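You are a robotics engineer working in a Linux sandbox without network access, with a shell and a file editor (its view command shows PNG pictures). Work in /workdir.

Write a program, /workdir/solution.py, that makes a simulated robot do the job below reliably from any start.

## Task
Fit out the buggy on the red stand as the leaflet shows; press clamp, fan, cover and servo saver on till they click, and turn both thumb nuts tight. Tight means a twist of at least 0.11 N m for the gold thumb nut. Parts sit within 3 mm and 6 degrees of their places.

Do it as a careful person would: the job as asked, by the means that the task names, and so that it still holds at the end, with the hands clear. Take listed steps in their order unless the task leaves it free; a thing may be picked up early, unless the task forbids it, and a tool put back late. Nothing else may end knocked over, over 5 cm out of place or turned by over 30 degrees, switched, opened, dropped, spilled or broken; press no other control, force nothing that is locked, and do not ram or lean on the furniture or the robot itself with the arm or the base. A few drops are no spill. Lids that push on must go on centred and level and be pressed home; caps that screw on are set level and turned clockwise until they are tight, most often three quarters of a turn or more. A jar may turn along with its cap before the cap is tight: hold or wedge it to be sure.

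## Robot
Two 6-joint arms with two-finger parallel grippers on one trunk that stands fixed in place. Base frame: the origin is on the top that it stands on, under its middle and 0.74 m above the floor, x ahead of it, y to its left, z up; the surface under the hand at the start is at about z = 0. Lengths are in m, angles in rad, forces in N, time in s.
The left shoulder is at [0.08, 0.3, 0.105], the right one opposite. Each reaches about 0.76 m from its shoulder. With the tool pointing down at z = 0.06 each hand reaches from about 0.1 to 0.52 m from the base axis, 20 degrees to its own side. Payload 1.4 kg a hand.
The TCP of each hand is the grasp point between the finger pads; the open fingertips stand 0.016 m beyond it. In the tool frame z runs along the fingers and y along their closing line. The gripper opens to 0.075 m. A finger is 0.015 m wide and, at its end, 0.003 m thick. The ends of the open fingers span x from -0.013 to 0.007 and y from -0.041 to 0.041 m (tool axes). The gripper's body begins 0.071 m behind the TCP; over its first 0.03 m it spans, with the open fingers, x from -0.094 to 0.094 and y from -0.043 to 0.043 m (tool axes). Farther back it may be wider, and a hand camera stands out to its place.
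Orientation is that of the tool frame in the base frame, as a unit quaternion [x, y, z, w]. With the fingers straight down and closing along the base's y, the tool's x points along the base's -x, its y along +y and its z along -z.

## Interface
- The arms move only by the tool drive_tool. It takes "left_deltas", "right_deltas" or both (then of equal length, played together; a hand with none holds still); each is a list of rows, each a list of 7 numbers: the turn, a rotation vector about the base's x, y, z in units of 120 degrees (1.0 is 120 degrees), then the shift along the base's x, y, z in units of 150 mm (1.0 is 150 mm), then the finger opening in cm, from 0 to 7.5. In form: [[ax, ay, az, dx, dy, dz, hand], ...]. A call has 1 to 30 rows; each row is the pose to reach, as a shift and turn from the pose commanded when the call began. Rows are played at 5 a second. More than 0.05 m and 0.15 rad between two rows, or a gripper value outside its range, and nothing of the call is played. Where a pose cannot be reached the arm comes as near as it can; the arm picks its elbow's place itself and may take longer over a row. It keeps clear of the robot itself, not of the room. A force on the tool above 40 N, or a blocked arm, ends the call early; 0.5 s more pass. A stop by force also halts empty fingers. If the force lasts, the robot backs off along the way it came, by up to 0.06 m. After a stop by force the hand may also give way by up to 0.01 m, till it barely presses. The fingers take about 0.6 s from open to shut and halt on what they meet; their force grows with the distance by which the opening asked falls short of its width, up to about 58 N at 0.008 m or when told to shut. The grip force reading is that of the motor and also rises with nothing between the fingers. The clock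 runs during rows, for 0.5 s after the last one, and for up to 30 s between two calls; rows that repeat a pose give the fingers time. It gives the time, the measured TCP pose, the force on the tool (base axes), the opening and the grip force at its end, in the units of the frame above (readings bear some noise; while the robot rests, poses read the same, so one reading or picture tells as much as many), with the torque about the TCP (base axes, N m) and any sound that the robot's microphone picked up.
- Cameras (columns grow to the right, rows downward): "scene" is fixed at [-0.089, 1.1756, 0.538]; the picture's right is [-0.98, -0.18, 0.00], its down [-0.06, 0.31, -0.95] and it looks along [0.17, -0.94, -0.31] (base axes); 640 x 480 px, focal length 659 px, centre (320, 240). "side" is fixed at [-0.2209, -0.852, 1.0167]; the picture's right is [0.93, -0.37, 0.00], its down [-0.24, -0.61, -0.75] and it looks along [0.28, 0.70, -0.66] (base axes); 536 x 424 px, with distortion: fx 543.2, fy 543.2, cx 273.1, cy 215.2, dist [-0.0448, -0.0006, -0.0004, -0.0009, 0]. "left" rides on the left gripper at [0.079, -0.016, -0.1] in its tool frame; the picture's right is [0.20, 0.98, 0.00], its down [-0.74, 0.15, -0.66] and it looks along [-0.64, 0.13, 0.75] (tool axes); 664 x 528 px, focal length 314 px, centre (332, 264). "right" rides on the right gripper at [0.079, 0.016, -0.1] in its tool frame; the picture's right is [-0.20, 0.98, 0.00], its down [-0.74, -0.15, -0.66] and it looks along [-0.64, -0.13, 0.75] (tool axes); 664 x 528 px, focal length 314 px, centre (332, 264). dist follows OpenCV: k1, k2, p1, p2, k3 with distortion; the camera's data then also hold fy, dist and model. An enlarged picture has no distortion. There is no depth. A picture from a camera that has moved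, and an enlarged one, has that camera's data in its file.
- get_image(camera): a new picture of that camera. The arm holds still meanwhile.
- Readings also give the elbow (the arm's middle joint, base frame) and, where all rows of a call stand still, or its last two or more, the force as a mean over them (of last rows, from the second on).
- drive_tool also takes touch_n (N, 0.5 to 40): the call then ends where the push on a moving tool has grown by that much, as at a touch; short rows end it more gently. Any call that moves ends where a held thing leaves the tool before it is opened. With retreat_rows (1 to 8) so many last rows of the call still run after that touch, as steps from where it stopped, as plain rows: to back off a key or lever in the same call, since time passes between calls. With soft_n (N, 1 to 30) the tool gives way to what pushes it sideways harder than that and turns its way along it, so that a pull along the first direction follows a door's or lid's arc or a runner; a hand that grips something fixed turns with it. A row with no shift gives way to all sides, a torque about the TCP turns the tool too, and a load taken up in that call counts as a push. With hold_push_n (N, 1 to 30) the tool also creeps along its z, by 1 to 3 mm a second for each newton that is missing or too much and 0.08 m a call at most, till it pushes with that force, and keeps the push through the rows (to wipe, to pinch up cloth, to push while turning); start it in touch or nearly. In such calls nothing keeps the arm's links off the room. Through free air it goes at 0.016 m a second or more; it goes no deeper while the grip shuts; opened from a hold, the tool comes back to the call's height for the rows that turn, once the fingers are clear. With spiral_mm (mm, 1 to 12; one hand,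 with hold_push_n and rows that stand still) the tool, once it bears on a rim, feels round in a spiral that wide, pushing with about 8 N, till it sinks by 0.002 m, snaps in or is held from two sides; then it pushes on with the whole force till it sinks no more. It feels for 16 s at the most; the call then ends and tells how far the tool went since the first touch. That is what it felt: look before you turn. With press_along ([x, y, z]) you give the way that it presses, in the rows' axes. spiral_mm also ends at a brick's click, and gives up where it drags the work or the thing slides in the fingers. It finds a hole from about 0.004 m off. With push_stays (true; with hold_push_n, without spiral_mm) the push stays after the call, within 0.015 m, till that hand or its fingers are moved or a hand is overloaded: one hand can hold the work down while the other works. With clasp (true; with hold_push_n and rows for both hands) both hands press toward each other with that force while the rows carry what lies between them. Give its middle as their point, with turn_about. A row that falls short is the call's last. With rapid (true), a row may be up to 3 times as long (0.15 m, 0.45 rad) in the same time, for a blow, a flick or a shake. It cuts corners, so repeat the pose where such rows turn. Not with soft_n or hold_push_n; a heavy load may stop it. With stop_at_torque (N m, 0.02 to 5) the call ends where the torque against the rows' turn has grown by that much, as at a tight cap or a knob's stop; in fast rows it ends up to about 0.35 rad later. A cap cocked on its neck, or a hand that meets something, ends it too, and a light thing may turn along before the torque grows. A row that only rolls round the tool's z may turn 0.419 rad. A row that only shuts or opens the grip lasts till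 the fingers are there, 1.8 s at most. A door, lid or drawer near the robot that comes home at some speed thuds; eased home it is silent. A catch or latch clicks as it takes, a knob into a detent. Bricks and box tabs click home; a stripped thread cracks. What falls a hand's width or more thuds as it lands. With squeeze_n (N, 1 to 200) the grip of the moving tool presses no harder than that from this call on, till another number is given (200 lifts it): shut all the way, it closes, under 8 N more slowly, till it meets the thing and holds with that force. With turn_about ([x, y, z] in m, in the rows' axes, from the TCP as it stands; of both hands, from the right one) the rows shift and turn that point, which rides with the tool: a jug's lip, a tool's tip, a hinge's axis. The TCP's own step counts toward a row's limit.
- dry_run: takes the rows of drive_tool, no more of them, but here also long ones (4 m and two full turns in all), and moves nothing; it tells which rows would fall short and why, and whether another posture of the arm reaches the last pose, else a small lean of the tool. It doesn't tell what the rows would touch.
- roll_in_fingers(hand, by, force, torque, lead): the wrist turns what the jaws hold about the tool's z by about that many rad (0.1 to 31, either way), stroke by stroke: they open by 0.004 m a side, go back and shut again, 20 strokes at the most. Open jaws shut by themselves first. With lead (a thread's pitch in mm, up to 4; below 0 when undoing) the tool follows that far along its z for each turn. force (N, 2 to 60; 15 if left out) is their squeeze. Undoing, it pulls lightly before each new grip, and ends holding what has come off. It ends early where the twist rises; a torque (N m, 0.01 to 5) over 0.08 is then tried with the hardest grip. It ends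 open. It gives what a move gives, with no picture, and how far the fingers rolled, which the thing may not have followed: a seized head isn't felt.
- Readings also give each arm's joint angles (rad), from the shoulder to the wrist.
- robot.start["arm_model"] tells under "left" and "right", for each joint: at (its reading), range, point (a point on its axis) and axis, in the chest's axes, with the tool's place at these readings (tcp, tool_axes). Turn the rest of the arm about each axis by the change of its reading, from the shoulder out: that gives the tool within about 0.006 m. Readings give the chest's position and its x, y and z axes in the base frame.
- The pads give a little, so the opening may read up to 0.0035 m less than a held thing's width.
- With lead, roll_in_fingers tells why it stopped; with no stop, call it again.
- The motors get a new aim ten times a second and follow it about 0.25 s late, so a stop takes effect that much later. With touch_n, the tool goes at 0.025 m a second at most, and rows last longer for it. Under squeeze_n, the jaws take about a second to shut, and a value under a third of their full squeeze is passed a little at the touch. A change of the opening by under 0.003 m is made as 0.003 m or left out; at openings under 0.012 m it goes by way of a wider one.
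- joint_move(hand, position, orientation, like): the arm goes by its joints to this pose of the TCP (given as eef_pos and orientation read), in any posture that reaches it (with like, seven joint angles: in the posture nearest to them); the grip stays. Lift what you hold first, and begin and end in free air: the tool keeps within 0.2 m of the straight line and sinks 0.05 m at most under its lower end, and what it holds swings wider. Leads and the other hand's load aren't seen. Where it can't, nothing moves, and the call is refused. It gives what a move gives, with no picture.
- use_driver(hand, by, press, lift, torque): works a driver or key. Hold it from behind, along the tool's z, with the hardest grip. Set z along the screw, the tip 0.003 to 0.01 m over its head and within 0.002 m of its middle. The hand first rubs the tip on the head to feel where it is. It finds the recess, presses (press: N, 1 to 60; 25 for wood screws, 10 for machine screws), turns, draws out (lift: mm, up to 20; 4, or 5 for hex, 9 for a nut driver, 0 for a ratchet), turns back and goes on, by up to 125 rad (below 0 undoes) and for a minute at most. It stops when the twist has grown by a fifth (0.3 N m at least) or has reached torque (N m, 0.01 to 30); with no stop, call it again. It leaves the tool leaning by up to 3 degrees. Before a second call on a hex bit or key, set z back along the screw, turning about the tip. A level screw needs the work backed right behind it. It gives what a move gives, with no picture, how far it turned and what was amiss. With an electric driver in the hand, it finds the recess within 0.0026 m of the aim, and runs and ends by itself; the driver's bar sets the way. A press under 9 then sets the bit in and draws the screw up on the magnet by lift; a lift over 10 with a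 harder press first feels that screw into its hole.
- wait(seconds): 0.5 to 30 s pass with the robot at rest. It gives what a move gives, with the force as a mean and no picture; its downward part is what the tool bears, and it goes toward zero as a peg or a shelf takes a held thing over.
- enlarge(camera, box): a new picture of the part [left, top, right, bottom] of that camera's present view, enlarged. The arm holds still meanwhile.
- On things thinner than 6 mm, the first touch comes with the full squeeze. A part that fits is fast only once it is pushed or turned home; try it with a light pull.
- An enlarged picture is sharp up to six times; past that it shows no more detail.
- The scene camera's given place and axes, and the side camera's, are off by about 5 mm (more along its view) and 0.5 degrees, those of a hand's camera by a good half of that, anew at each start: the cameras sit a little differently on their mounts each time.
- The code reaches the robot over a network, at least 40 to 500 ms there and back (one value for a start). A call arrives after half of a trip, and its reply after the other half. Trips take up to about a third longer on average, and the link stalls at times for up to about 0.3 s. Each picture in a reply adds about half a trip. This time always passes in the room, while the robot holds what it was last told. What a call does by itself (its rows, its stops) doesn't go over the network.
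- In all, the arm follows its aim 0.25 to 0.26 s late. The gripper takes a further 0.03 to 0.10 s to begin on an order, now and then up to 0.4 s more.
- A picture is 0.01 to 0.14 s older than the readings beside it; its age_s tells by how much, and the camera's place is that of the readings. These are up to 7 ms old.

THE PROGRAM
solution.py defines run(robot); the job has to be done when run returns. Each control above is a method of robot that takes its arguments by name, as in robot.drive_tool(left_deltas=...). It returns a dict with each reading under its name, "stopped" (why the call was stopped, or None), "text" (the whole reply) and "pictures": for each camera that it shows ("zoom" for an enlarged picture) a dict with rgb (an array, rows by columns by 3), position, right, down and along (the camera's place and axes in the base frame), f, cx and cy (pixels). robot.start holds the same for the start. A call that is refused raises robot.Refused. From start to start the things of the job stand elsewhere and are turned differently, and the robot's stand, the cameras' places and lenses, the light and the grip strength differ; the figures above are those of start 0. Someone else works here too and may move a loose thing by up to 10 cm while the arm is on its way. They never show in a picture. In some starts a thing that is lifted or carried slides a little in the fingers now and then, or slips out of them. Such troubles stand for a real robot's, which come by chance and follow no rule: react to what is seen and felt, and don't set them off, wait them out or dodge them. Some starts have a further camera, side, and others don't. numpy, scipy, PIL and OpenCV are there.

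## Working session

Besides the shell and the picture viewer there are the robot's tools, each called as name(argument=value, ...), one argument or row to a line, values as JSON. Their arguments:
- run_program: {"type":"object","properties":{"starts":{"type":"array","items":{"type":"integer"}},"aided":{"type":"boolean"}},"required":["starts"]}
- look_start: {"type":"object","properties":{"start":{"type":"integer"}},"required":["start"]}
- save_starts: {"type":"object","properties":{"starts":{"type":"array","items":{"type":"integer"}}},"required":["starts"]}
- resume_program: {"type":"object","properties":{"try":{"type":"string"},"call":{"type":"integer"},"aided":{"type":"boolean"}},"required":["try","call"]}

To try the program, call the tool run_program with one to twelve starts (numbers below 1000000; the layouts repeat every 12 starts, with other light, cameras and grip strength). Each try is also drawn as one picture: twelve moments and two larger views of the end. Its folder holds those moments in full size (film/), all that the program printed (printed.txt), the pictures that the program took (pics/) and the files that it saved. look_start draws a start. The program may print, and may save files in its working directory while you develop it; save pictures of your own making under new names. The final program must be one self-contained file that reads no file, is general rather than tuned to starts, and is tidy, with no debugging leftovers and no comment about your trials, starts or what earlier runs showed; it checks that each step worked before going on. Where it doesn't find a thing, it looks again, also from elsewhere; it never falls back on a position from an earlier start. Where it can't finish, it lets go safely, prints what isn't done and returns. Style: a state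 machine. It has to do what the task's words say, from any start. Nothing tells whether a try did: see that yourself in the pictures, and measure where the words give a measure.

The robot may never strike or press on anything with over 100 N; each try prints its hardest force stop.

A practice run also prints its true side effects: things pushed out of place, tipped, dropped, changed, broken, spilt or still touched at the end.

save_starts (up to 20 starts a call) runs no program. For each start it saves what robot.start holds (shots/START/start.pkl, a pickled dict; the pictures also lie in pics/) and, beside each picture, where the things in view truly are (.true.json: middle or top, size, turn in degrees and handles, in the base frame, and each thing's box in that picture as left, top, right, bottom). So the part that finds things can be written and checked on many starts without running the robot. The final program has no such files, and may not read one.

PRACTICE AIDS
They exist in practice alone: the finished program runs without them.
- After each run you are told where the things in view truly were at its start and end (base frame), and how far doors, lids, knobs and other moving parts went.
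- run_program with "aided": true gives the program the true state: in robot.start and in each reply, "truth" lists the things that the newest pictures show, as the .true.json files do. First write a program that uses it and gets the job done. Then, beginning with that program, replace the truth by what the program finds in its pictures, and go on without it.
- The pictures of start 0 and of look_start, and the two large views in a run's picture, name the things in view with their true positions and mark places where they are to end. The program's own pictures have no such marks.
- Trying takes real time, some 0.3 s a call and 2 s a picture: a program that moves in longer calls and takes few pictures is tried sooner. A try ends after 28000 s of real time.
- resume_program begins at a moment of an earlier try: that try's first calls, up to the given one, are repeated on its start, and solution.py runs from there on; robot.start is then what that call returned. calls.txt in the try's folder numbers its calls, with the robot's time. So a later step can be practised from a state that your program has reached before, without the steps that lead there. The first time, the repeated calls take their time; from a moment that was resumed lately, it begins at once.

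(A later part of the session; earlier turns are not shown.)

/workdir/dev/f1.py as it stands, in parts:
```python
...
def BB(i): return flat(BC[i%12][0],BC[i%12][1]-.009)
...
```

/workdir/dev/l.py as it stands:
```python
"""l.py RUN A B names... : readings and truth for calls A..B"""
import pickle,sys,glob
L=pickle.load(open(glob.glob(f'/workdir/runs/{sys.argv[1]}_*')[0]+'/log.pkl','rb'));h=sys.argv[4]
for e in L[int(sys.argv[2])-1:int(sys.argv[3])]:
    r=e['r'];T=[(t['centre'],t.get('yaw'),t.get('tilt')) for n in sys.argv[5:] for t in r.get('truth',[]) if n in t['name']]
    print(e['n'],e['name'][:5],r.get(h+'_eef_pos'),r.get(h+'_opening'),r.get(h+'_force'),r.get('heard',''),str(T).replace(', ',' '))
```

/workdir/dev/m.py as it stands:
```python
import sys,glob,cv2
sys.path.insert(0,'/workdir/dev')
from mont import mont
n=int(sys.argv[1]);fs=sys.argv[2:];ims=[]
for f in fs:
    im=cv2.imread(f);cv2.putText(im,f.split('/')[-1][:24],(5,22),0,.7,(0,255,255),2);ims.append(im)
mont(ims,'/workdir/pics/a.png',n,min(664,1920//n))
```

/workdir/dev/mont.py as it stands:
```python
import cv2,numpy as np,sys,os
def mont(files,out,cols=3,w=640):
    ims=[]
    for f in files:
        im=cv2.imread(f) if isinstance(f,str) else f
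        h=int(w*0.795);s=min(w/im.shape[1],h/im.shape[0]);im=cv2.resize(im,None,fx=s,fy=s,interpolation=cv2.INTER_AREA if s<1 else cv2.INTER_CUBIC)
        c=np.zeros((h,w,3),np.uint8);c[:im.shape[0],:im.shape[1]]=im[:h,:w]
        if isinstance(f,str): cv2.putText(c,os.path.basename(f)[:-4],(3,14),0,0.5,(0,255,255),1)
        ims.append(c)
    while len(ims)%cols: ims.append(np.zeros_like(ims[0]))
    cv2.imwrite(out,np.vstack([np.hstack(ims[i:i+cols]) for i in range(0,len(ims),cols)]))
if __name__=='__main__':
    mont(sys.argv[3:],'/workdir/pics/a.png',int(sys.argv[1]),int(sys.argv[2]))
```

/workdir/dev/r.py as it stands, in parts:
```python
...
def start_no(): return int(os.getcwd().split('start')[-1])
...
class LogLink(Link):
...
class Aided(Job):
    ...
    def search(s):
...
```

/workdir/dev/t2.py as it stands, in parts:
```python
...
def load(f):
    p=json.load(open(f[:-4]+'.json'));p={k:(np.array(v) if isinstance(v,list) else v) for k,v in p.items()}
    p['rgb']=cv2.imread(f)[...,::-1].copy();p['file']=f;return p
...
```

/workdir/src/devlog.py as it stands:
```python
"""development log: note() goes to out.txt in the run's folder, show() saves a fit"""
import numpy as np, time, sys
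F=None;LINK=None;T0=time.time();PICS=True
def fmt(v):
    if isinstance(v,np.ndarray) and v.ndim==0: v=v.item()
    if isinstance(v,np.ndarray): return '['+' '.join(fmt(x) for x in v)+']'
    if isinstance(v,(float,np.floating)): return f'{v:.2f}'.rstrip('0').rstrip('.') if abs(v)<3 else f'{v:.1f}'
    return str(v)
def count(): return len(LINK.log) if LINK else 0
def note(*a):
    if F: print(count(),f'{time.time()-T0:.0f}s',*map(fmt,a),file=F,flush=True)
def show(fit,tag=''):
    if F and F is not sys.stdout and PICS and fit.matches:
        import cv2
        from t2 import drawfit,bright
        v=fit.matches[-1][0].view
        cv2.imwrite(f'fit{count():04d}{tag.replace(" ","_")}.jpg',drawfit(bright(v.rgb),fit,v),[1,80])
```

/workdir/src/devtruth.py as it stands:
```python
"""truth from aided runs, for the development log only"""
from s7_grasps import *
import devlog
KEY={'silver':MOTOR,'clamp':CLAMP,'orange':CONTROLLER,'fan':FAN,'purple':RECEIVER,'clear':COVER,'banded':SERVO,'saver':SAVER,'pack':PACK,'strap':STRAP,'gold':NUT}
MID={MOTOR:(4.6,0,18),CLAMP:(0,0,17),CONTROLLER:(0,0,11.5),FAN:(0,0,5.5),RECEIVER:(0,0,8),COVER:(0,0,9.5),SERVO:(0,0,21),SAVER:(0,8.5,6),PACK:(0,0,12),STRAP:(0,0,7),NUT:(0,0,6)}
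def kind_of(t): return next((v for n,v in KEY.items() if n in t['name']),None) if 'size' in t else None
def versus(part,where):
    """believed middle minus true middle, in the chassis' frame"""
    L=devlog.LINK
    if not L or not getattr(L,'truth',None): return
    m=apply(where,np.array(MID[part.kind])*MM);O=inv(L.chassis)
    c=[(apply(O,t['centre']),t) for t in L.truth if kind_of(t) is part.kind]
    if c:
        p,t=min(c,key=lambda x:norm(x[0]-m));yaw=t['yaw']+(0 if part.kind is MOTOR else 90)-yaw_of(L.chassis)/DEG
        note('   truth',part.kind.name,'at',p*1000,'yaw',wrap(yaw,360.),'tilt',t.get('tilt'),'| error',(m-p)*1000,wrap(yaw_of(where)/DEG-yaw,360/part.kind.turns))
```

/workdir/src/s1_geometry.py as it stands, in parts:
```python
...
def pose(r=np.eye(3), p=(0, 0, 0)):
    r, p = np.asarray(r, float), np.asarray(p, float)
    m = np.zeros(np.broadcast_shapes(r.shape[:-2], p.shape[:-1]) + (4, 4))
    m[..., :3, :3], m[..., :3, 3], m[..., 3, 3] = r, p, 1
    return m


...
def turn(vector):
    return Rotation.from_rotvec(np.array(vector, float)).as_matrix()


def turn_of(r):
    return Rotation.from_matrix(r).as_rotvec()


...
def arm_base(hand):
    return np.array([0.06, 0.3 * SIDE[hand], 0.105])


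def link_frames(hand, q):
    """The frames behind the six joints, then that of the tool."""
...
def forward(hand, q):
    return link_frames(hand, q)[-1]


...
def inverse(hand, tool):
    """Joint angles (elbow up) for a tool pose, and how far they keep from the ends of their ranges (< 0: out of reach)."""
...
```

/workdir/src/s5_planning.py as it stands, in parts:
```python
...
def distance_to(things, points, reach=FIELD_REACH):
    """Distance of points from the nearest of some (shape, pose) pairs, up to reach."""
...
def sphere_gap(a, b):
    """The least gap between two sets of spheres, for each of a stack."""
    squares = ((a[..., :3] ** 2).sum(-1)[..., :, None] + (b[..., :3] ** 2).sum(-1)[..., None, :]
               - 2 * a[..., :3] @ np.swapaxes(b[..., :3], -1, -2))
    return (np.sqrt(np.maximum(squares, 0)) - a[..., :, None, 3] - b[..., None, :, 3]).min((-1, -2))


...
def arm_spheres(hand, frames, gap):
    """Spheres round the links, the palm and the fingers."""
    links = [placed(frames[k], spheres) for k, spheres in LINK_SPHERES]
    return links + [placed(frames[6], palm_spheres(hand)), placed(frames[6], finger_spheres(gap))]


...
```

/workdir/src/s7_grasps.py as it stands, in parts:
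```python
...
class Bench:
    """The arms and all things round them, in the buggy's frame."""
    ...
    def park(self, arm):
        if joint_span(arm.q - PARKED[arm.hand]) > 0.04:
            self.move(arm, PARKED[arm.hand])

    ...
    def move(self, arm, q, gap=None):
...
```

View /workdir/pics/layouts.png

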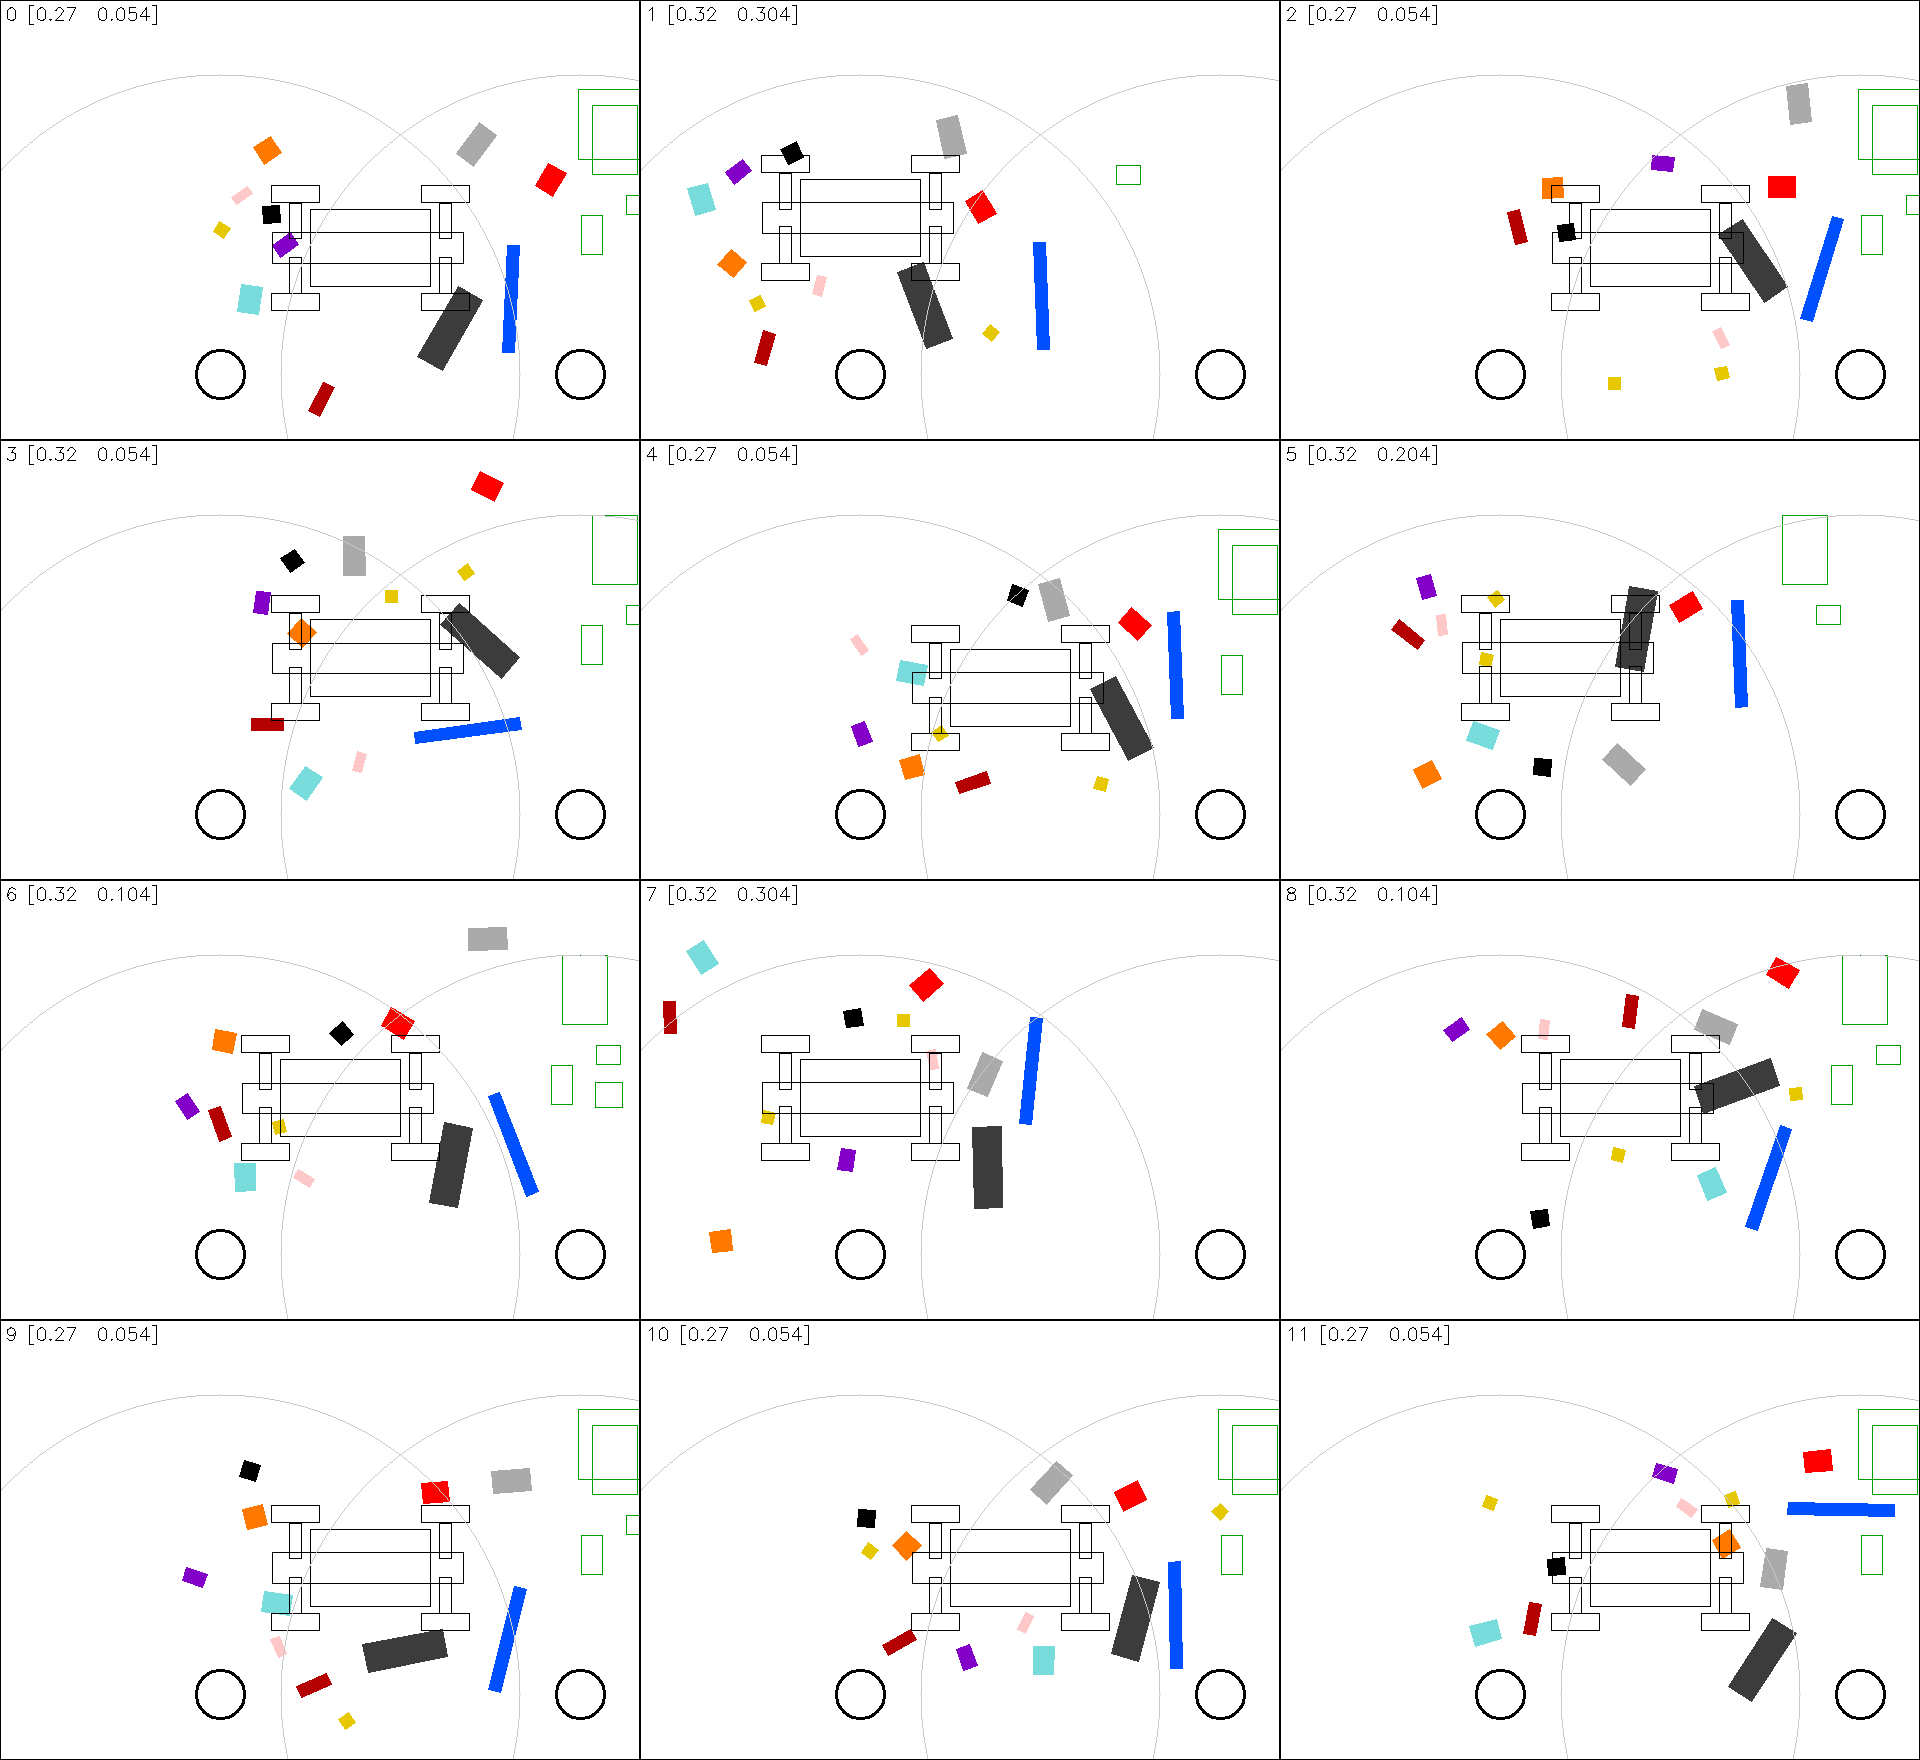

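```bash
cd /workdir && python dev/l.py 018 54 78 left orange | cut -c1-220; python dev/m.py 2 runs/018*/fit0063l.jpg runs/018*/fit0259p.jpg; python - <<'E'
import pickle,glob
L=pickle.load(open(glob.glob('/workdir/runs/018_*')[0]+'/log.pkl','rb'))
for e in L[256:268]:
    print(e['n'],e['name'],e['r']['text'][:600].replace('\n',' | '));print()
E
```

```text
54 drive [0.2444, 0.5093, 0.0284] 0.048 [0.3, -0.2, 0.1]  [([0.244 0.513 0.012] -131.0 0)]
55 drive [0.2444, 0.5098, 0.0281] 0.048 [-0.2, -0.3, 1.1]  [([0.244 0.513 0.012] -131.0 0)]
56 drive [0.2448, 0.509, 0.0269] 0.048 [-0.2, 1.1, 0.2]  [([0.244 0.513 0.012] -131.0 0)]
57 drive [0.2452, 0.5091, 0.0268] 0.0332 [0.0, 0.6, 2.8]  [([0.244 0.513 0.012] -131.0 0)]
58 drive [0.247, 0.5098, 0.0699] 0.0319 [0.3, -1.2, -1.2]  [([0.247 0.515 0.041] -132.0 3)]
59 wait [0.2471, 0.51, 0.0699] 0.0319 [-0.6, -0.1, -1.6]  [([0.247 0.515 0.041] -132.0 3)]
60 drive [0.3519, 0.2781, 0.1201] 0.0319 [-1.9, 0.9, -1.6]  [([0.354 0.279 0.096] -90.0 3)]
61 drive [0.3504, 0.2785, 0.0804] 0.0319 [0.9, 0.4, 0.2]  [([0.351 0.278 0.056] -90.0 1)]
62 get_i None None None  [([0.351 0.278 0.056] -90.0 1)]
63 enlar None None None  [([0.351 0.278 0.056] -90.0 1)]
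64 drive [0.3506, 0.2776, 0.0787] 0.0319 [0.5, 0.5, 5.6]  [([0.352 0.278 0.055] -90.0 1)]
65 drive [0.3506, 0.2776, 0.0788] 0.0319 [-0.2, 0.7, 3.3]  [([0.352 0.278 0.055] -90.0 1)]
66 drive [0.3507, 0.2774, 0.0787] 0.0319 [0.2, 1.5, 5.7]  [([0.352 0.278 0.055] -90.0 1)]
67 drive [0.3507, 0.2777, 0.0786] 0.0319 [0.3, 1.4, 5.0]  [([0.352 0.278 0.055] -90.0 1)]
68 drive [0.3506, 0.279, 0.0784] 0.032 [2.4, 0.8, 7.0]  [([0.352 0.278 0.055] -90.0 0)]
69 drive [0.3504, 0.2795, 0.0781] 0.032 [0.0, -0.7, 6.6]  [([0.352 0.278 0.055] -90.0 0)]
70 drive [0.3503, 0.2784, 0.078] 0.032 [-1.2, 0.5, 7.7]  [([0.352 0.278 0.055] -90.0 0)]
71 drive [0.3504, 0.2792, 0.0779] 0.032 [1.0, 0.0, 7.9]  [([0.352 0.278 0.055] -90.0 0)]
72 drive [0.3504, 0.2792, 0.0774] 0.032 [1.2, 1.2, 13.5]  [([0.352 0.278 0.055] -90.0 0)]
73 drive [0.3525, 0.2758, 0.0808] 0.032 [-1.6, 0.8, 6.7]  [([0.353 0.277 0.057] -90.0 6)]
74 drive [0.3548, 0.2744, 0.0816] 0.032 [-2.7, 2.6, 8.0]  [([0.353 0.277 0.057] -90.0 7)]
75 drive [0.3522, 0.2764, 0.0779] 0.032 [-0.5, 3.9, 11.6]  [([0.353 0.277 0.055] -90.0 0)]
76 drive [0.3511, 0.2788, 0.0775] 0.032 [0.3, -0.3, 9.7]  [([0.353 0.277 0.055] -90.0 0)]
77 drive [0.3504, 0.2773, 0.0793] 0.032 [-1.8, -0.2, -0.6]  [([0.352 0.277 0.056] -90.0 0)]
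78 drive [0.3514, 0.2787, 0.0779] 0.032 [1.4, -0.3, 3.9]  [([0.352 0.278 0.055] -90.0 0)]
257 drive_tool clock: 412.2 | left_eef_pos: [0.0963, 0.5131, 0.1591] | left_orientation: [0.889, -0.171, -0.359, -0.229] | left_force: [-1.6, 0.4, 0.0] | left_wrist_torque: [-0.03, 0.04, -0.01] | left_opening: 0.0293 | left_gripper_force: 0.0 | left_joint angles: [-0.923, -0.456, 0.0, 2.155, 1.309, 2.442, 1.775] | left_elbow: [0.0021, 0.2229, 0.342] | right_eef_pos: [0.2265, -0.5097, 0.3769] | right_orientation: [0.386, 0.807, -0.193, 0.404] | right_force: [0.5, 0.3, 0.2] | right_wrist_torque: [0.0, -0.02, -0.01] | right_opening: 0.075 | right_gripper_force: 0.1 | right_joint angles: [-0.906, -0.288, 0.0, 1.197, 1.302, 1.56, -0.009] | righ

258 drive_tool clock: 416.0 | left_eef_pos: [0.2001, 0.3651, 0.0931] | left_orientation: [0.985, -0.148, 0.083, 0.013] | left_force: [1.3, -0.2, -0.4] | left_wrist_torque: [0.05, 0.03, -0.03] | left_opening: 0.0293 | left_gripper_force: 0.1 | left_joint angles: [-0.874, -0.672, 0.0, 2.436, 1.314, 1.415, 1.974] | left_elbow: [-0.0329, 0.1892, 0.3119] | right_eef_pos: [0.2265, -0.5097, 0.3769] | right_orientation: [0.386, 0.807, -0.193, 0.404] | right_force: [0.0, 0.1, 0.1] | right_wrist_torque: [0.01, -0.01, 0.0] | right_opening: 0.075 | right_gripper_force: 0.0 | right_joint angles: [-0.906, -0.288, 0.0, 1.197, 1.302, 1.56, -0.009] | right

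259 enlarge 4.00 times; it has an f, cx and cy of its own

260 drive_tool clock: 417.3 | left_eef_pos: [0.1995, 0.3638, 0.0924] | left_orientation: [0.985, -0.147, 0.085, 0.015] | left_force: [0.7, 1.3, 0.5] | left_wrist_torque: [0.01, -0.01, 0.0] | left_opening: 0.0293 | left_gripper_force: 0.1 | left_joint angles: [-0.88, -0.679, 0.0, 2.442, 1.316, 1.408, 1.972] | left_elbow: [-0.033, 0.188, 0.3112] | left hand out of reach, approached as far as the arm can: row 2 (row 2: the arm would meet the robot's body; short by 0.011 m and 0.017 rad) | right_eef_pos: [0.2265, -0.5097, 0.3769] | right_orientation: [0.386, 0.807, -0.193, 0.404] | right_force: [-0.8, -0.3, 0.6] | right_wrist_torque: [-0

261 drive_tool clock: 418.3 | left_eef_pos: [0.1994, 0.3638, 0.1503] | left_orientation: [0.985, -0.149, 0.084, 0.012] | left_force: [-1.3, -0.2, -1.7] | left_wrist_torque: [0.04, -0.03, -0.01] | left_opening: 0.0293 | left_gripper_force: 0.1 | left_joint angles: [-0.874, -0.644, 0.0, 2.197, 1.52, 1.414, 1.972] | left_elbow: [-0.0293, 0.194, 0.3161] | left hand out of reach, approached as far as the arm can: row 2 (row 2: joint 4 at its end (1 is at the shoulder); short by 0.004 m and 0.0 rad) | right_eef_pos: [0.2265, -0.5097, 0.3769] | right_orientation: [0.386, 0.807, -0.193, 0.404] | right_force: [0.7, -0.1, -0.4] | right_wrist_t

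262 drive_tool clock: 419.1 | left_eef_pos: [0.1998, 0.3653, 0.1518] | left_orientation: [0.985, -0.146, 0.087, 0.009] | left_force: [0.4, -0.7, -1.7] | left_wrist_torque: [0.01, -0.01, 0.0] | left_opening: 0.0293 | left_gripper_force: 0.1 | left_joint angles: [-0.88, -0.644, 0.0, 2.192, 1.52, 1.412, 1.972] | left_elbow: [-0.028, 0.1931, 0.3161] | left hand out of reach, approached as far as the arm can: row 1 (row 1: joint 4 at its end (1 is at the shoulder); short by 0.041 m and 0.017 rad) | right_eef_pos: [0.2265, -0.5097, 0.3769] | right_orientation: [0.386, 0.807, -0.193, 0.404] | right_force: [-0.2, 0.4, -0.3] | right_wrist_tor

263 drive_tool clock: 419.9 | left_eef_pos: [0.2006, 0.3664, 0.1537] | left_orientation: [0.985, -0.147, 0.088, 0.008] | left_force: [-0.1, -0.8, -1.3] | left_wrist_torque: [0.07, -0.01, 0.03] | left_opening: 0.0293 | left_gripper_force: 0.2 | left_joint angles: [-0.88, -0.641, 0.0, 2.183, 1.52, 1.414, 1.972] | left_elbow: [-0.0279, 0.1941, 0.3169] | left hand out of reach, approached as far as the arm can: row 1 (row 1: joint 4 at its end (1 is at the shoulder); short by 0.038 m and 0.0 rad) | right_eef_pos: [0.2265, -0.5097, 0.3769] | right_orientation: [0.386, 0.807, -0.193, 0.404] | right_force: [-0.2, 0.1, 0.1] | right_wrist_tor

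264 drive_tool clock: 423.9 | left_eef_pos: [0.1993, 0.3615, 0.1042] | left_orientation: [0.986, -0.145, 0.079, 0.024] | left_force: [-0.4, 0.9, 0.9] | left_wrist_torque: [-0.01, 0.02, 0.0] | left_opening: 0.0293 | left_gripper_force: 0.1 | left_joint angles: [-0.864, -0.661, 0.0, 2.386, 1.372, 1.412, 1.988] | left_elbow: [-0.032, 0.192, 0.3132] | right_eef_pos: [0.2265, -0.5097, 0.3769] | right_orientation: [0.386, 0.807, -0.193, 0.404] | right_force: [0.0, 0.3, 0.0] | right_wrist_torque: [0.01, 0.01, 0.0] | right_opening: 0.075 | right_gripper_force: 0.1 | right_joint angles: [-0.906, -0.288, 0.0, 1.197, 1.302, 1.56, -0.009] | right_elbo

265 drive_tool clock: 424.9 | left_eef_pos: [0.2048, 0.3654, 0.1524] | left_orientation: [0.986, -0.146, 0.083, 0.018] | left_force: [-0.1, -0.9, -2.1] | left_wrist_torque: [0.05, -0.05, -0.01] | left_opening: 0.0293 | left_gripper_force: 0.1 | left_joint angles: [-0.852, -0.614, 0.0, 2.176, 1.518, 1.412, 2.002] | left_elbow: [-0.027, 0.2008, 0.321] | left hand out of reach, approached as far as the arm can: row 2 (row 2: joint 4 at its end (1 is at the shoulder); short by 0.035 m and 0.0 rad) | right_eef_pos: [0.2265, -0.5097, 0.3769] | right_orientation: [0.386, 0.807, -0.193, 0.404] | right_force: [0.4, -0.7, -1.3] | right_wrist_t

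266 drive_tool clock: 425.7 | left_eef_pos: [0.2063, 0.3666, 0.1549] | left_orientation: [0.985, -0.147, 0.084, 0.018] | left_force: [-1.3, 0.5, -2.1] | left_wrist_torque: [0.05, -0.04, -0.01] | left_opening: 0.0293 | left_gripper_force: 0.1 | left_joint angles: [-0.848, -0.606, 0.0, 2.164, 1.52, 1.412, 2.004] | left_elbow: [-0.0261, 0.202, 0.3219] | left hand out of reach, approached as far as the arm can: row 1 (row 1: joint 4, 6 at its end (1 is at the shoulder); short by 0.033 m and 0.0 rad) | right_eef_pos: [0.2265, -0.5097, 0.3769] | right_orientation: [0.386, 0.807, -0.193, 0.404] | right_force: [-0.9, -0.1, -0.4] | right_wris

267 drive_tool clock: 426.9 | left_eef_pos: [0.2073, 0.3656, 0.1551] | left_orientation: [0.985, -0.148, 0.083, 0.018] | left_force: [-1.2, -0.5, -1.2] | left_mean force: [-1.24, 0.28, -0.62] | left_wrist_torque: [0.04, -0.02, -0.07] | left_opening: 0.0 | left_gripper_force: 41.3 | left_joint angles: [-0.838, -0.606, 0.0, 2.164, 1.522, 1.412, 2.011] | left_elbow: [-0.0271, 0.2031, 0.3218] | right_eef_pos: [0.2265, -0.5097, 0.3769] | right_orientation: [0.386, 0.807, -0.193, 0.404] | right_force: [0.9, -0.1, -0.1] | right_mean force: [0.25, -0.04, -0.01] | right_wrist_torque: [0.02, 0.02, -0.03] | right_opening: 0.075 | right_gripper_force:

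268 drive_tool clock: 427.7 | left_eef_pos: [0.2075, 0.3661, 0.1553] | left_orientation: [0.985, -0.148, 0.083, 0.018] | left_force: [-0.4, -0.6, -0.5] | left_wrist_torque: [0.03, -0.05, -0.01] | left_opening: 0.0 | left_gripper_force: 41.5 | left_joint angles: [-0.84, -0.602, 0.0, 2.161, 1.522, 1.412, 2.011] | left_elbow: [-0.0271, 0.2039, 0.3233] | left hand out of reach, approached as far as the arm can: row 1 (row 1: joint 4, 6 at its end (1 is at the shoulder); short by 0.033 m and 0.0 rad) | right_eef_pos: [0.2265, -0.5097, 0.3769] | right_orientation: [0.386, 0.807, -0.193, 0.404] | right_force: [-0.3, 0.0, -1.0] | right_wrist
```

View /workdir/pics/a.png

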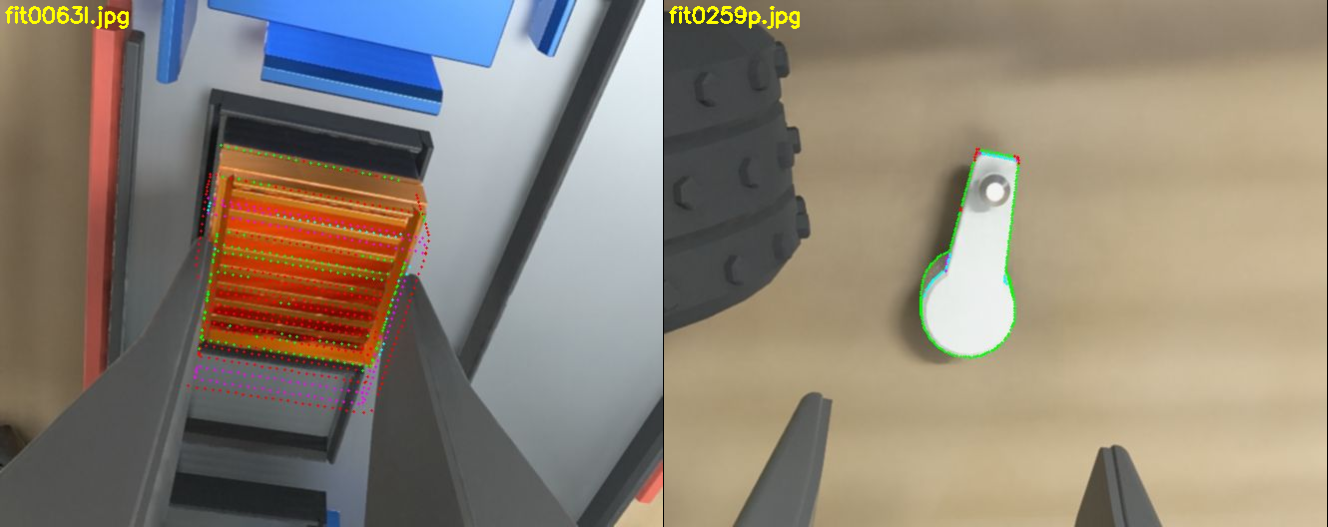

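```bash
cd /workdir
cat > solution.py <<'E'
import sys; sys.path.insert(0,'/workdir/dev')
from r import *
def run(robot):
    L=LogLink(robot);rng=np.random.default_rng(0);out=[];t0=time.time()
    A={h:Arm(L,h) for h in HANDS};b=Bench(A)
    for a in A.values(): a.origin=inv(BB(start_no()))
    b.park(A['right']);b.move(A['left'],np.array([0,0,1.4,1.5,0,0.]))
    h='left';a=A[h];n=0
    while len(out)<500 and time.time()-t0<420:
        az=rng.uniform(-2.3,1.2);z=rng.uniform(.016,.12) if rng.random()<.5 else .02
        lean=rng.uniform(0,55)*DEG;d=rng.uniform(0,6.3)
        R=turn(lean*np.array([np.cos(d),np.sin(d),0]))@rot(2,rng.uniform(-np.pi,np.pi))@DOWN
        r=np.linspace(.27,.06,22);T=pose(R,arm_base(h)*(1,1,0)+np.c_[r*np.cos(az),r*np.sin(az),0*r+z])
        q,m=inverse(h,T);bad=np.nonzero(m<.02)[0];k=bad[0] if len(bad) else 22
        if k<12: continue
        Q=np.vstack([np.linspace(a.commanded,q[0],9)[1:-1],q[:k]])
        start,tools=forward(h,a.commanded),forward(h,Q)
        rows=np.c_[turn_of(tools[:,:3,:3]@start[:3,:3].T)/(120*DEG),(tools[:,:3,3]-start[:3,3])/.15,np.full(len(Q),3.)]
        try: rep=robot.dry_run(left_deltas=rows.tolist())
        except robot.Refused as e: note('refused',e);continue
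        out.append((Q,rep['text']))
        if len(out)<12: note(len(Q),rep['text'],list(rep))
    pickle.dump(out,open('dry.pkl','wb'));note(len(out))
E
```

```text
(no output)
```

run_program(
  starts=[1],
  aided=true,
)

```text
start 1: the program ran to its end; ended at 52 s after 502 calls; force stops 0; side effects: none; picture: runs/019_start1/film.png
truly, at the start (base frame, m): silver buggy motor middle [0.455, 0.148, 0.018], turned -167.0 degrees; orange speed controller middle [0.244, 0.513, 0.012], turned -131.0 degrees; purple receiver middle [0.397, 0.503, 0.008], turned -142.0 degrees; red banded servo middle [0.103, 0.458, 0.021], turned 74.0 degrees; long stick pack middle [0.174, 0.192, 0.012], turned 21.0 degrees; blue battery strap middle [0.19, -0.003, 0.007], turned 2.0 degrees; red finned motor clamp middle [0.338, 0.099, 0.013], turned 31.0 degrees; black cooling fan middle [0.428, 0.413, 0.006], turned -154.0 degrees; clear receiver cover middle [0.351, 0.564, 0.01], turned -74.0 degrees; white servo saver middle [0.207, 0.367, 0.006], turned 165.0 degrees; gold thumb nut middle [0.128, 0.082, 0.006], turned -42.0 degrees; gold thumb nut middle [0.178, 0.471, 0.006], turned 115.0 degrees; brown spares carton left top flap middle [0.414, -0.285, 0.008], turned to 0.0 degrees (shut 90.0, open 0.0); brown spares carton front top flap middle [0.418, -0.315, 0.002], turned to 0.0 degrees (shut 90.0, open 0.0); brown spares carton left wall middle [0.332, -0.285, 0.008], turned to 2.0 degrees (shut 90.0, open 0.0); boxed bearings middle [0.392, -0.148, 0.012], turned -90.0 degrees
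truly, at the end (base frame, m): silver buggy motor middle [0.455, 0.148, 0.018], turned -167.0 degrees; orange speed controller middle [0.244, 0.513, 0.012], turned -131.0 degrees; purple receiver middle [0.397, 0.503, 0.008], turned -142.0 degrees; red banded servo middle [0.103, 0.458, 0.021], turned 74.0 degrees; long stick pack middle [0.174, 0.192, 0.012], turned 21.0 degrees; blue battery strap middle [0.19, -0.003, 0.007], turned 2.0 degrees; red finned motor clamp middle [0.338, 0.099, 0.013], turned 31.0 degrees; black cooling fan middle [0.428, 0.413, 0.006], turned -154.0 degrees; clear receiver cover middle [0.351, 0.564, 0.01], turned -74.0 degrees; white servo saver middle [0.207, 0.367, 0.006], turned 165.0 degrees; gold thumb nut middle [0.128, 0.082, 0.006], turned -42.0 degrees; gold thumb nut middle [0.178, 0.471, 0.006], turned 115.0 degrees; buggy chassis middle [0.32, 0.304, 0.076], turned -90.0 degrees; front right buggy wheel middle [0.407, 0.425, 0.062], turned to -0.0 degrees (shut 0.0, open 360.0); rear right buggy wheel middle [0.407, 0.165, 0.062], turned to -0.0 degrees (shut 0.0, open 360.0); front left buggy wheel middle [0.233, 0.425, 0.062], turned to -0.0 degrees (shut 0.0, open 360.0)
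truly, parts that move: brown spares carton left top flap turns from 90 (shut) to 0 (open) degrees: 0 at the start, 0 to 0 on the way, 0 at the end; brown spares carton front top flap turns from 90 (shut) to 0 (open) degrees: 0 at the start, 0 to 0 on the way, 0 at the end; brown spares carton left wall turns from 90 (shut) to 0 (open) degrees: 2 at the start, 2 to 2 on the way, 2 at the end; front left buggy wheel turns from 0 (shut) to 360 (open) degrees: -0 at the start, -0 to -0 on the way, -0 at the end; front right buggy wheel turns from 0 (shut) to 360 (open) degrees: -0 at the start, -0 to -0 on the way, -0 at the end; brown spares carton back bottom flap turns from 90 (shut) to 0 (open) degrees: 0 at the start, 0 to 0 on the way, 0 at the end; rear right buggy wheel turns from 0 (shut) to 360 (open) degrees: -0 at the start, -0 to -0 on the way, -0 at the end
```

```bash
cd /workdir && cut -c1-700 runs/019*/out.txt
```

```text
2 3s 29 left hand would fall short: row 6, 7, 8, 9, 10, 11, 12, 13, 14, 15, 16, 17, 18, 19, 20, 21, 22, 23, 24, 25, 26, 27, 28, 29 (row 6: the arm would meet the robot's body; short by 0.06 m and 0.175 rad; no clear posture reaches the last pose from here) ['stopped', 'text', 'left hand would fall short', 'truth', 'pictures']
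2 3s 25 left hand would fall short: row 7, 8, 9, 10, 11, 12, 13, 14, 15, 16, 17, 18, 19, 20, 21, 22, 23, 24, 25 (row 7: the arm would meet the robot's body; short by 0.049 m and 0.105 rad; no clear posture reaches the last pose from here) ['stopped', 'text', 'left hand would fall short', 'truth', 'pictures']
2 3s 29 left hand would fall short: row 22, 23, 24, 25, 26, 27, 28, 29 (row 22: the arm would meet the robot's body; short by 0.003 m and 0.0 rad; no clear posture reaches the last pose from here) ['stopped', 'text', 'left hand would fall short', 'truth', 'pictures']
2 3s 29 left hand would fall short: row 26, 27, 28, 29 (row 26: the arm would meet the robot's body; short by 0.008 m and 0.0 rad; no clear posture reaches the last pose from here) ['stopped', 'text', 'left hand would fall short', 'truth', 'pictures']
2 4s 29 left hand would fall short: row 6, 7, 8, 9, 10, 11, 12, 13, 14, 15, 16, 17, 18, 19, 20, 21, 22, 23, 24, 25, 26, 27, 28, 29 (row 6: the arm would meet the robot's body; short by 0.023 m and 0.07 rad; no clear posture reaches the last pose from here) ['stopped', 'text', 'left hand would fall short', 'truth', 'pictures']
2 4s 29 left hand would fall short: row 6, 7, 8, 9, 10, 11, 12, 13, 14, 15, 16, 17, 18, 19, 20, 21, 22, 23, 24, 25, 26, 27, 28, 29 (row 6: the arm would meet the robot's body; short by 0.018 m and 0.035 rad; no clear posture reaches the last pose from here) ['stopped', 'text', 'left hand would fall short', 'truth', 'pictures']
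2 4s 24 every row is in reach ['stopped', 'text', 'every row is in reach', 'truth', 'pictures']
2 4s 29 left hand would fall short: row 19, 20, 21, 22, 23, 24, 25, 26, 27, 28, 29 (row 19: the arm would meet the robot's body; short by 0.004 m and 0.0 rad; no clear posture reaches the last pose from here) ['stopped', 'text', 'left hand would fall short', 'truth', 'pictures']
2 4s 28 left hand would fall short: row 21, 22, 23, 24, 25, 26, 27, 28 (row 21: the arm would meet the robot's body; short by 0.004 m and 0.0 rad; no clear posture reaches the last pose from here) ['stopped', 'text', 'left hand would fall short', 'truth', 'pictures']
2 4s 29 left hand would fall short: row 24, 25, 26, 27, 28, 29 (row 24: the arm would meet the robot's body; short by 0.012 m and 0.0 rad; no clear posture reaches the last pose from here) ['stopped', 'text', 'left hand would fall short', 'truth', 'pictures']
2 5s 29 left hand would fall short: row 8, 9, 10, 11, 12, 22, 23, 24, 25, 26, 27, 28, 29 (row 8: the arm would meet the robot's body; short by 0.006 m and 0.017 rad; no clear posture reaches the last pose from here) ['stopped', 'text', 'left hand would fall short', 'truth', 'pictures']
2 109s 500
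```

```bash
cd /workdir && cat > dev/d1.py <<'E'
from g1 import *
import re
D=pickle.load(open(glob.glob('/workdir/runs/019*')[0]+'/dry.pkl','rb'))
S=[]
for Q,t in D:
    m=re.search(r'short: row ([\d, ]+) \(row \d+: ([^;]*);',t)
    if m:
        rows=[int(x)-1 for x in m[1].split(',')];k=rows[0]
        if 'body' in m[2] and k>0: S.append((Q[k-1],Q[k],k))
        elif 'body' not in m[2]: print(m[2])
    else: S.append((Q[-1],None,99))
print(len(S))
def feats(q):
    F=link_frames('left',q);up,fore,wrist,neck,palm,fing=arm_spheres('left',F,.03)
    B=arm_base('left');col=np.array([[*(B-Z*d),.048] for d in(0,.035)])
    M=lambda s:(distance_to([(MAST,np.eye(4))],s[:,:3])-s[:,3]).min()
    return [sphere_gap(x,y) for x in(wrist,neck,palm,fing) for y in(col,up)]+[M(np.vstack([wrist,neck])),M(palm),M(fing)]
if __name__=='__main__':
  print('wrist-col wrist-up neck-col neck-up palm-col palm-up fing-col fing-up mast-w mast-p mast-f')
  for a,b,k in S[:70]:
    if b is None: continue
    T=forward('left',b);print(k,(np.array(feats(b))*1000).round().astype(int),(T[:3,3]*1000).round(),b.round(2))
E
cd dev && python d1.py
```

```text
joint 6 at its end (1 is at the shoulder)
joint 6 at its end (1 is at the shoulder)
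joint 6 at its end (1 is at the shoulder)
joint 6 at its end (1 is at the shoulder)
joint 6 at its end (1 is at the shoulder)
joint 6 at its end (1 is at the shoulder)
joint 6 at its end (1 is at the shoulder)
joint 6 at its end (1 is at the shoulder)
492
wrist-col wrist-up neck-col neck-up palm-col palm-up fing-col fing-up mast-w mast-p mast-f
5 [257 172 251 205 146 109 217 198   8 -15 -26] [18. 18. 72.] [-1.7   0.19  1.83  1.08 -0.02 -0.18]
6 [184 149 191 174 166 160 172 171 -24 -12 -23] [39. 24. 42.] [-1.82 -0.07  2.24  0.74 -0.51 -1.12]
21 [133 113 118 109  19   5  77  81  38  61  60] [108. 421.  20.] [1.65 0.13 2.35 1.13 0.49 0.58]
25 [117  94  82  71  48   9  19  23  38  61  60] [113. 227.  91.] [-0.28 -0.22  2.34  1.43  0.3  -0.13]
5 [287 172 269 194 182 113 218 180  38   9  -3] [58. 18. 80.] [-1.63  0.39  1.59  1.36 -0.19 -0.4 ]
5 [245 172 239 199 169 141 198 182  38  25  -5] [54. 20. 85.] [-1.54  0.09  1.88  1.07 -0.05 -0.59]
18 [78 73 77 80 54 71 57 84 38 61 60] [121. 448.  20.] [ 1.37 -0.49  2.6   0.9   0.43  1.36]
20 [12 21 15 31 14 44 21 62 38 61 60] [186. 239.  20.] [-0.17 -1.04  2.83  0.96 -0.03 -1.49]
23 [102  87  81  78  46  48  36  52  38  61  60] [135. 380.  20.] [ 0.69 -0.15  2.46  1.17 -0.32 -1.26]
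7 [259 172 251 204 143 100 215 199  38  32   8] [91. 32. 20.] [-1.37  0.41  1.82  1.1   0.12 -0.03]
22 [21 20 17 25  3 27  8 43 38 61 60] [176. 270.  20.] [ 0.55 -0.65  2.75  1.19  0.77  1.94]
25 [113  96  92  87  21  14  43  58  38  61  60] [119. 232.  20.] [-1.22  0.08  2.42  1.16 -0.32 -0.49]
6 [211 163 210 187 180 167 180 172  38   7 -15] [44. 24. 45.] [-1.47  0.07  2.08  0.92  0.03 -1.09]
24 [119  98  93  84  56  50  36  48  38  61  60] [143. 244.  20.] [-0.28  0.12  2.37  1.29  0.43  1.31]
22 [81 74 75 79 -7 -2 45 74 38 61 60] [173. 261.  20.] [-0.02 -0.42  2.59  0.94  0.18 -0.17]
20 [117 103 109 107   6   7  81  93  38  61  60] [120. 426.  20.] [ 0.85 -0.17  2.45  0.96 -0.29 -0.24]
6 [295 169 270 184 216 122 204 161  29  15 -12] [103.  27.  46.] [-1.54  0.61  1.51  1.5  -0.01  0.81]
24 [95 82 78 78 30 40 36 53 38 61 60] [134. 368.  20.] [ 0.4  -0.17  2.5   1.11 -0.38 -0.75]
5 [233 171 220 188 194 172 187 172  38 -23  20] [73. 20. 73.] [-1.43  0.1   1.91  1.16 -0.1  -1.39]
19 [111  99 100  94  19 -10  65  72  38  61  60] [146. 177. 119.] [-0.19 -0.57  2.39  1.23  0.74  0.25]
17 [31 40 31 46 21 43 31 55 38 61 60] [182. 419.  90.] [ 0.93 -1.25  2.72  1.01  0.4   1.91]
17 [ 3 15 17 38 18 45 50 94 38 61 60] [136. 452.  20.] [ 0.65 -1.15  2.96  0.65 -0.26  0.89]
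16 [113 103 118 113   7  22  98 115  38  61  60] [195. 419.  20.] [ 0.8  -0.34  2.52  0.74  0.18  0.34]
6 [154 127 165 155 153 155 165 171  38  15 -24] [16. 25. 46.] [-1.52 -0.23  2.42  0.53  0.1  -1.13]
26 [74 66 44 43  9  5 -4  2 38 61 60] [137. 280.  90.] [-0.96 -0.88  2.47  1.48 -0.54 -1.14]
24 [86 74 68 71 29 23 21 48 38 61 60] [145. 352.  20.] [-0.   -0.18  2.54  1.08 -0.16  0.65]
22 [82 74 54 56 30 34 19 33 38 61 60] [173. 340.  77.] [-0.01 -0.75  2.48  1.28  0.02  1.37]
22 [100  89  65  62  44  42  25  30  38  61  60] [122. 197. 114.] [-1.37 -0.84  2.37  1.42  0.02  1.62]
6 [157 124 175 164  91 105 187 190  -2  -1 -15] [73. 18. 42.] [-1.77 -0.2   2.44  0.36 -0.46 -0.11]
20 [61 59 54 61 19 24 28 48 38 61 60] [192. 252.  90.] [ 0.52 -0.88  2.6   1.1   0.62 -0.28]
6 [269 169 243 181 213 160 195 158 -33 -35 -32] [ 6. 34. 96.] [-1.83  0.28  1.64  1.48  0.15  1.36]
6 [284 172 267 192 188  95 211 179  38  49  -9] [68. 23. 42.] [-1.29  0.59  1.61  1.37  0.39 -0.16]
23 [84 71 58 59 38 43 29 45 38 61 60] [168. 322.  20.] [ 0.39 -0.28  2.52  1.21 -0.14 -1.66]
25 [75 67 54 58 16 24 11 32 38 61 60] [147. 278.  43.] [-0.1  -0.56  2.55  1.16 -0.07 -0.6 ]
7 [203 158 208 186 171 160 177 175  35  11 -25] [44. 30. 20.] [-1.49  0.1   2.15  0.8   0.04 -0.83]
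6 [224 167 224 193 143 110 188 179  -3 -20 -18] [132.  32.  39.] [-1.69  0.28  2.02  0.94 -0.52  0.56]
21 [142 119 121 112  59  42  66  75  38  50  53] [123. 186.  20.] [-1.28  0.1   2.31  1.14 -0.01  0.64]
16 [ 56  53  68  74  -3  30  82 114  38  61  60] [210. 399.  20.] [ 1.27 -0.52  2.81  0.5   0.74 -0.07]
9 [210 163 207 184 125 104 168 163  38  23  16] [158.  70.  20.] [-1.43  0.21  2.08  0.94 -0.24  0.62]
25 [81 68 60 59 23 30 15 37 38 61 60] [147. 278.  20.] [-0.78 -0.14  2.53  1.23 -0.52 -1.37]
9 [ 84  70 112 114  54  96 143 166  38  61  60] [164. 527.  20.] [ 1.25 -0.48  2.75  0.16  0.24  0.33]
19 [100  90  96  97  31  31  61  84  38  56  55] [134. 170.  20.] [-1.47 -0.27  2.53  0.9  -0.22  0.61]
17 [ 4 15 15 34 26 49 41 89 38 61 60] [223. 253.  20.] [-1.15 -0.76  2.95  0.71 -0.6   1.38]
20 [77 66 62 62 30 31 30 41 38 61 60] [199. 284.  80.] [ 0.86 -0.36  2.54  1.2   0.63 -0.53]
20 [57 55 46 56 28 44 31 55 38 61 60] [184. 235.  46.] [-0.11 -0.76  2.63  1.05  0.05 -1.34]
18 [125 110 113 106  27   5  73  79  38  61  60] [220. 312.  76.] [-0.53 -0.26  2.37  1.11 -0.53  0.15]
25 [77 68 60 64 21 32 16 43 38 61 60] [138. 255.  20.] [-0.43 -0.35  2.57  1.09 -0.13 -0.76]
7 [166 136 177 165  78  76 176 179  38  61  12] [44. 30. 96.] [-1.25 -0.31  2.36  0.57  0.62 -0.12]
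19 [79 68 57 57 35 41 29 44 38 61 60] [ 96. 154.  76.] [-0.49 -0.41  2.52  1.25  0.46 -1.3 ]
19 [88 81 91 91 -2  7 68 96 38 61 60] [210. 310.  20.] [ 0.49 -0.38  2.59  0.82  0.35 -0.11]
19 [71 71 70 78 -1 17 50 72 38 61 60] [127. 166.  73.] [-1.19 -0.95  2.6   0.92 -0.18 -0.41]
16 [58 56 61 65 41 71 43 85 38 61 60] [231. 243.  20.] [-0.95 -0.4   2.71  0.83 -0.41  1.68]
20 [83 76 82 84  1  8 51 79 38 61 60] [161. 397.  20.] [ 0.33 -0.39  2.6   0.88 -0.24  0.45]
23 [133 112 111 103  37  18  55  67  38  61  60] [140. 224.  20.] [-0.75  0.1   2.34  1.17  0.15  0.57]
22 [22 29 24 38  4 35 13 56 38 61 60] [175. 266.  17.] [-0.15 -1.    2.79  0.94 -0.1  -0.85]
22 [114  99  97  94  15   4  55  65  38  61  60] [159. 368.  32.] [ 0.57 -0.21  2.43  1.09  0.1   0.51]
7 [168 138 177 163 155 151 161 165  38  52 -18] [47. 30. 20.] [-1.04  0.29  2.34  0.64  0.83 -1.04]
22 [76 67 59 64 36 47 30 55 38 61 60] [177. 274.  20.] [ 0.15 -0.37  2.57  1.09  0.01 -1.3 ]
23 [88 76 71 72 35 43 30 51 38 61 60] [165. 266.  20.] [-0.09 -0.29  2.52  1.12  0.38  1.16]
7 [257 172 250 203 141 106 216 197  18  -1 -12] [82. 31. 20.] [-1.58  0.39  1.83  1.09 -0.19 -0.16]
20 [33 34 34 43 18 41 23 65 38 61 60] [200. 308.  20.] [-0.98 -0.33  2.78  0.92 -0.56  1.02]
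5 [242 172 237 200 142 112 202 187  38  24   4] [ 33.  23. 106.] [-1.59 -0.01  1.9   1.04  0.06 -0.29]
17 [66 62 68 71 54 73 55 87 38 61 60] [103. 136.  20.] [-0.65 -0.35  2.67  0.85  0.4  -1.35]
22 [62 57 52 61 23 41 23 55 38 61 60] [180. 303.  20.] [ 0.46 -0.51  2.64  1.01  0.08 -1.02]
22 [65 59 53 61 26 42 24 54 38 61 60] [166. 356.  20.] [-0.01 -0.45  2.62  1.03 -0.11  1.1 ]
24 [100  88  69  66  32  29  15  20  38  61  60] [118. 381. 109.] [ 1.22 -0.84  2.37  1.43  0.4   1.27]
24 [117  98  81  74  48  39  21  24  38  61  60] [158. 318. 109.] [ 0.16 -0.66  2.31  1.46 -0.25 -1.22]
18 [79 75 84 85  6 20 63 94 38 61 60] [171. 185.  20.] [-1.25 -0.46  2.64  0.76 -0.3   0.47]
6 [151 120 168 159  87  99 178 185  38   8 -14] [60. 20. 44.] [-1.56 -0.28  2.46  0.38  0.12  0.4 ]
```

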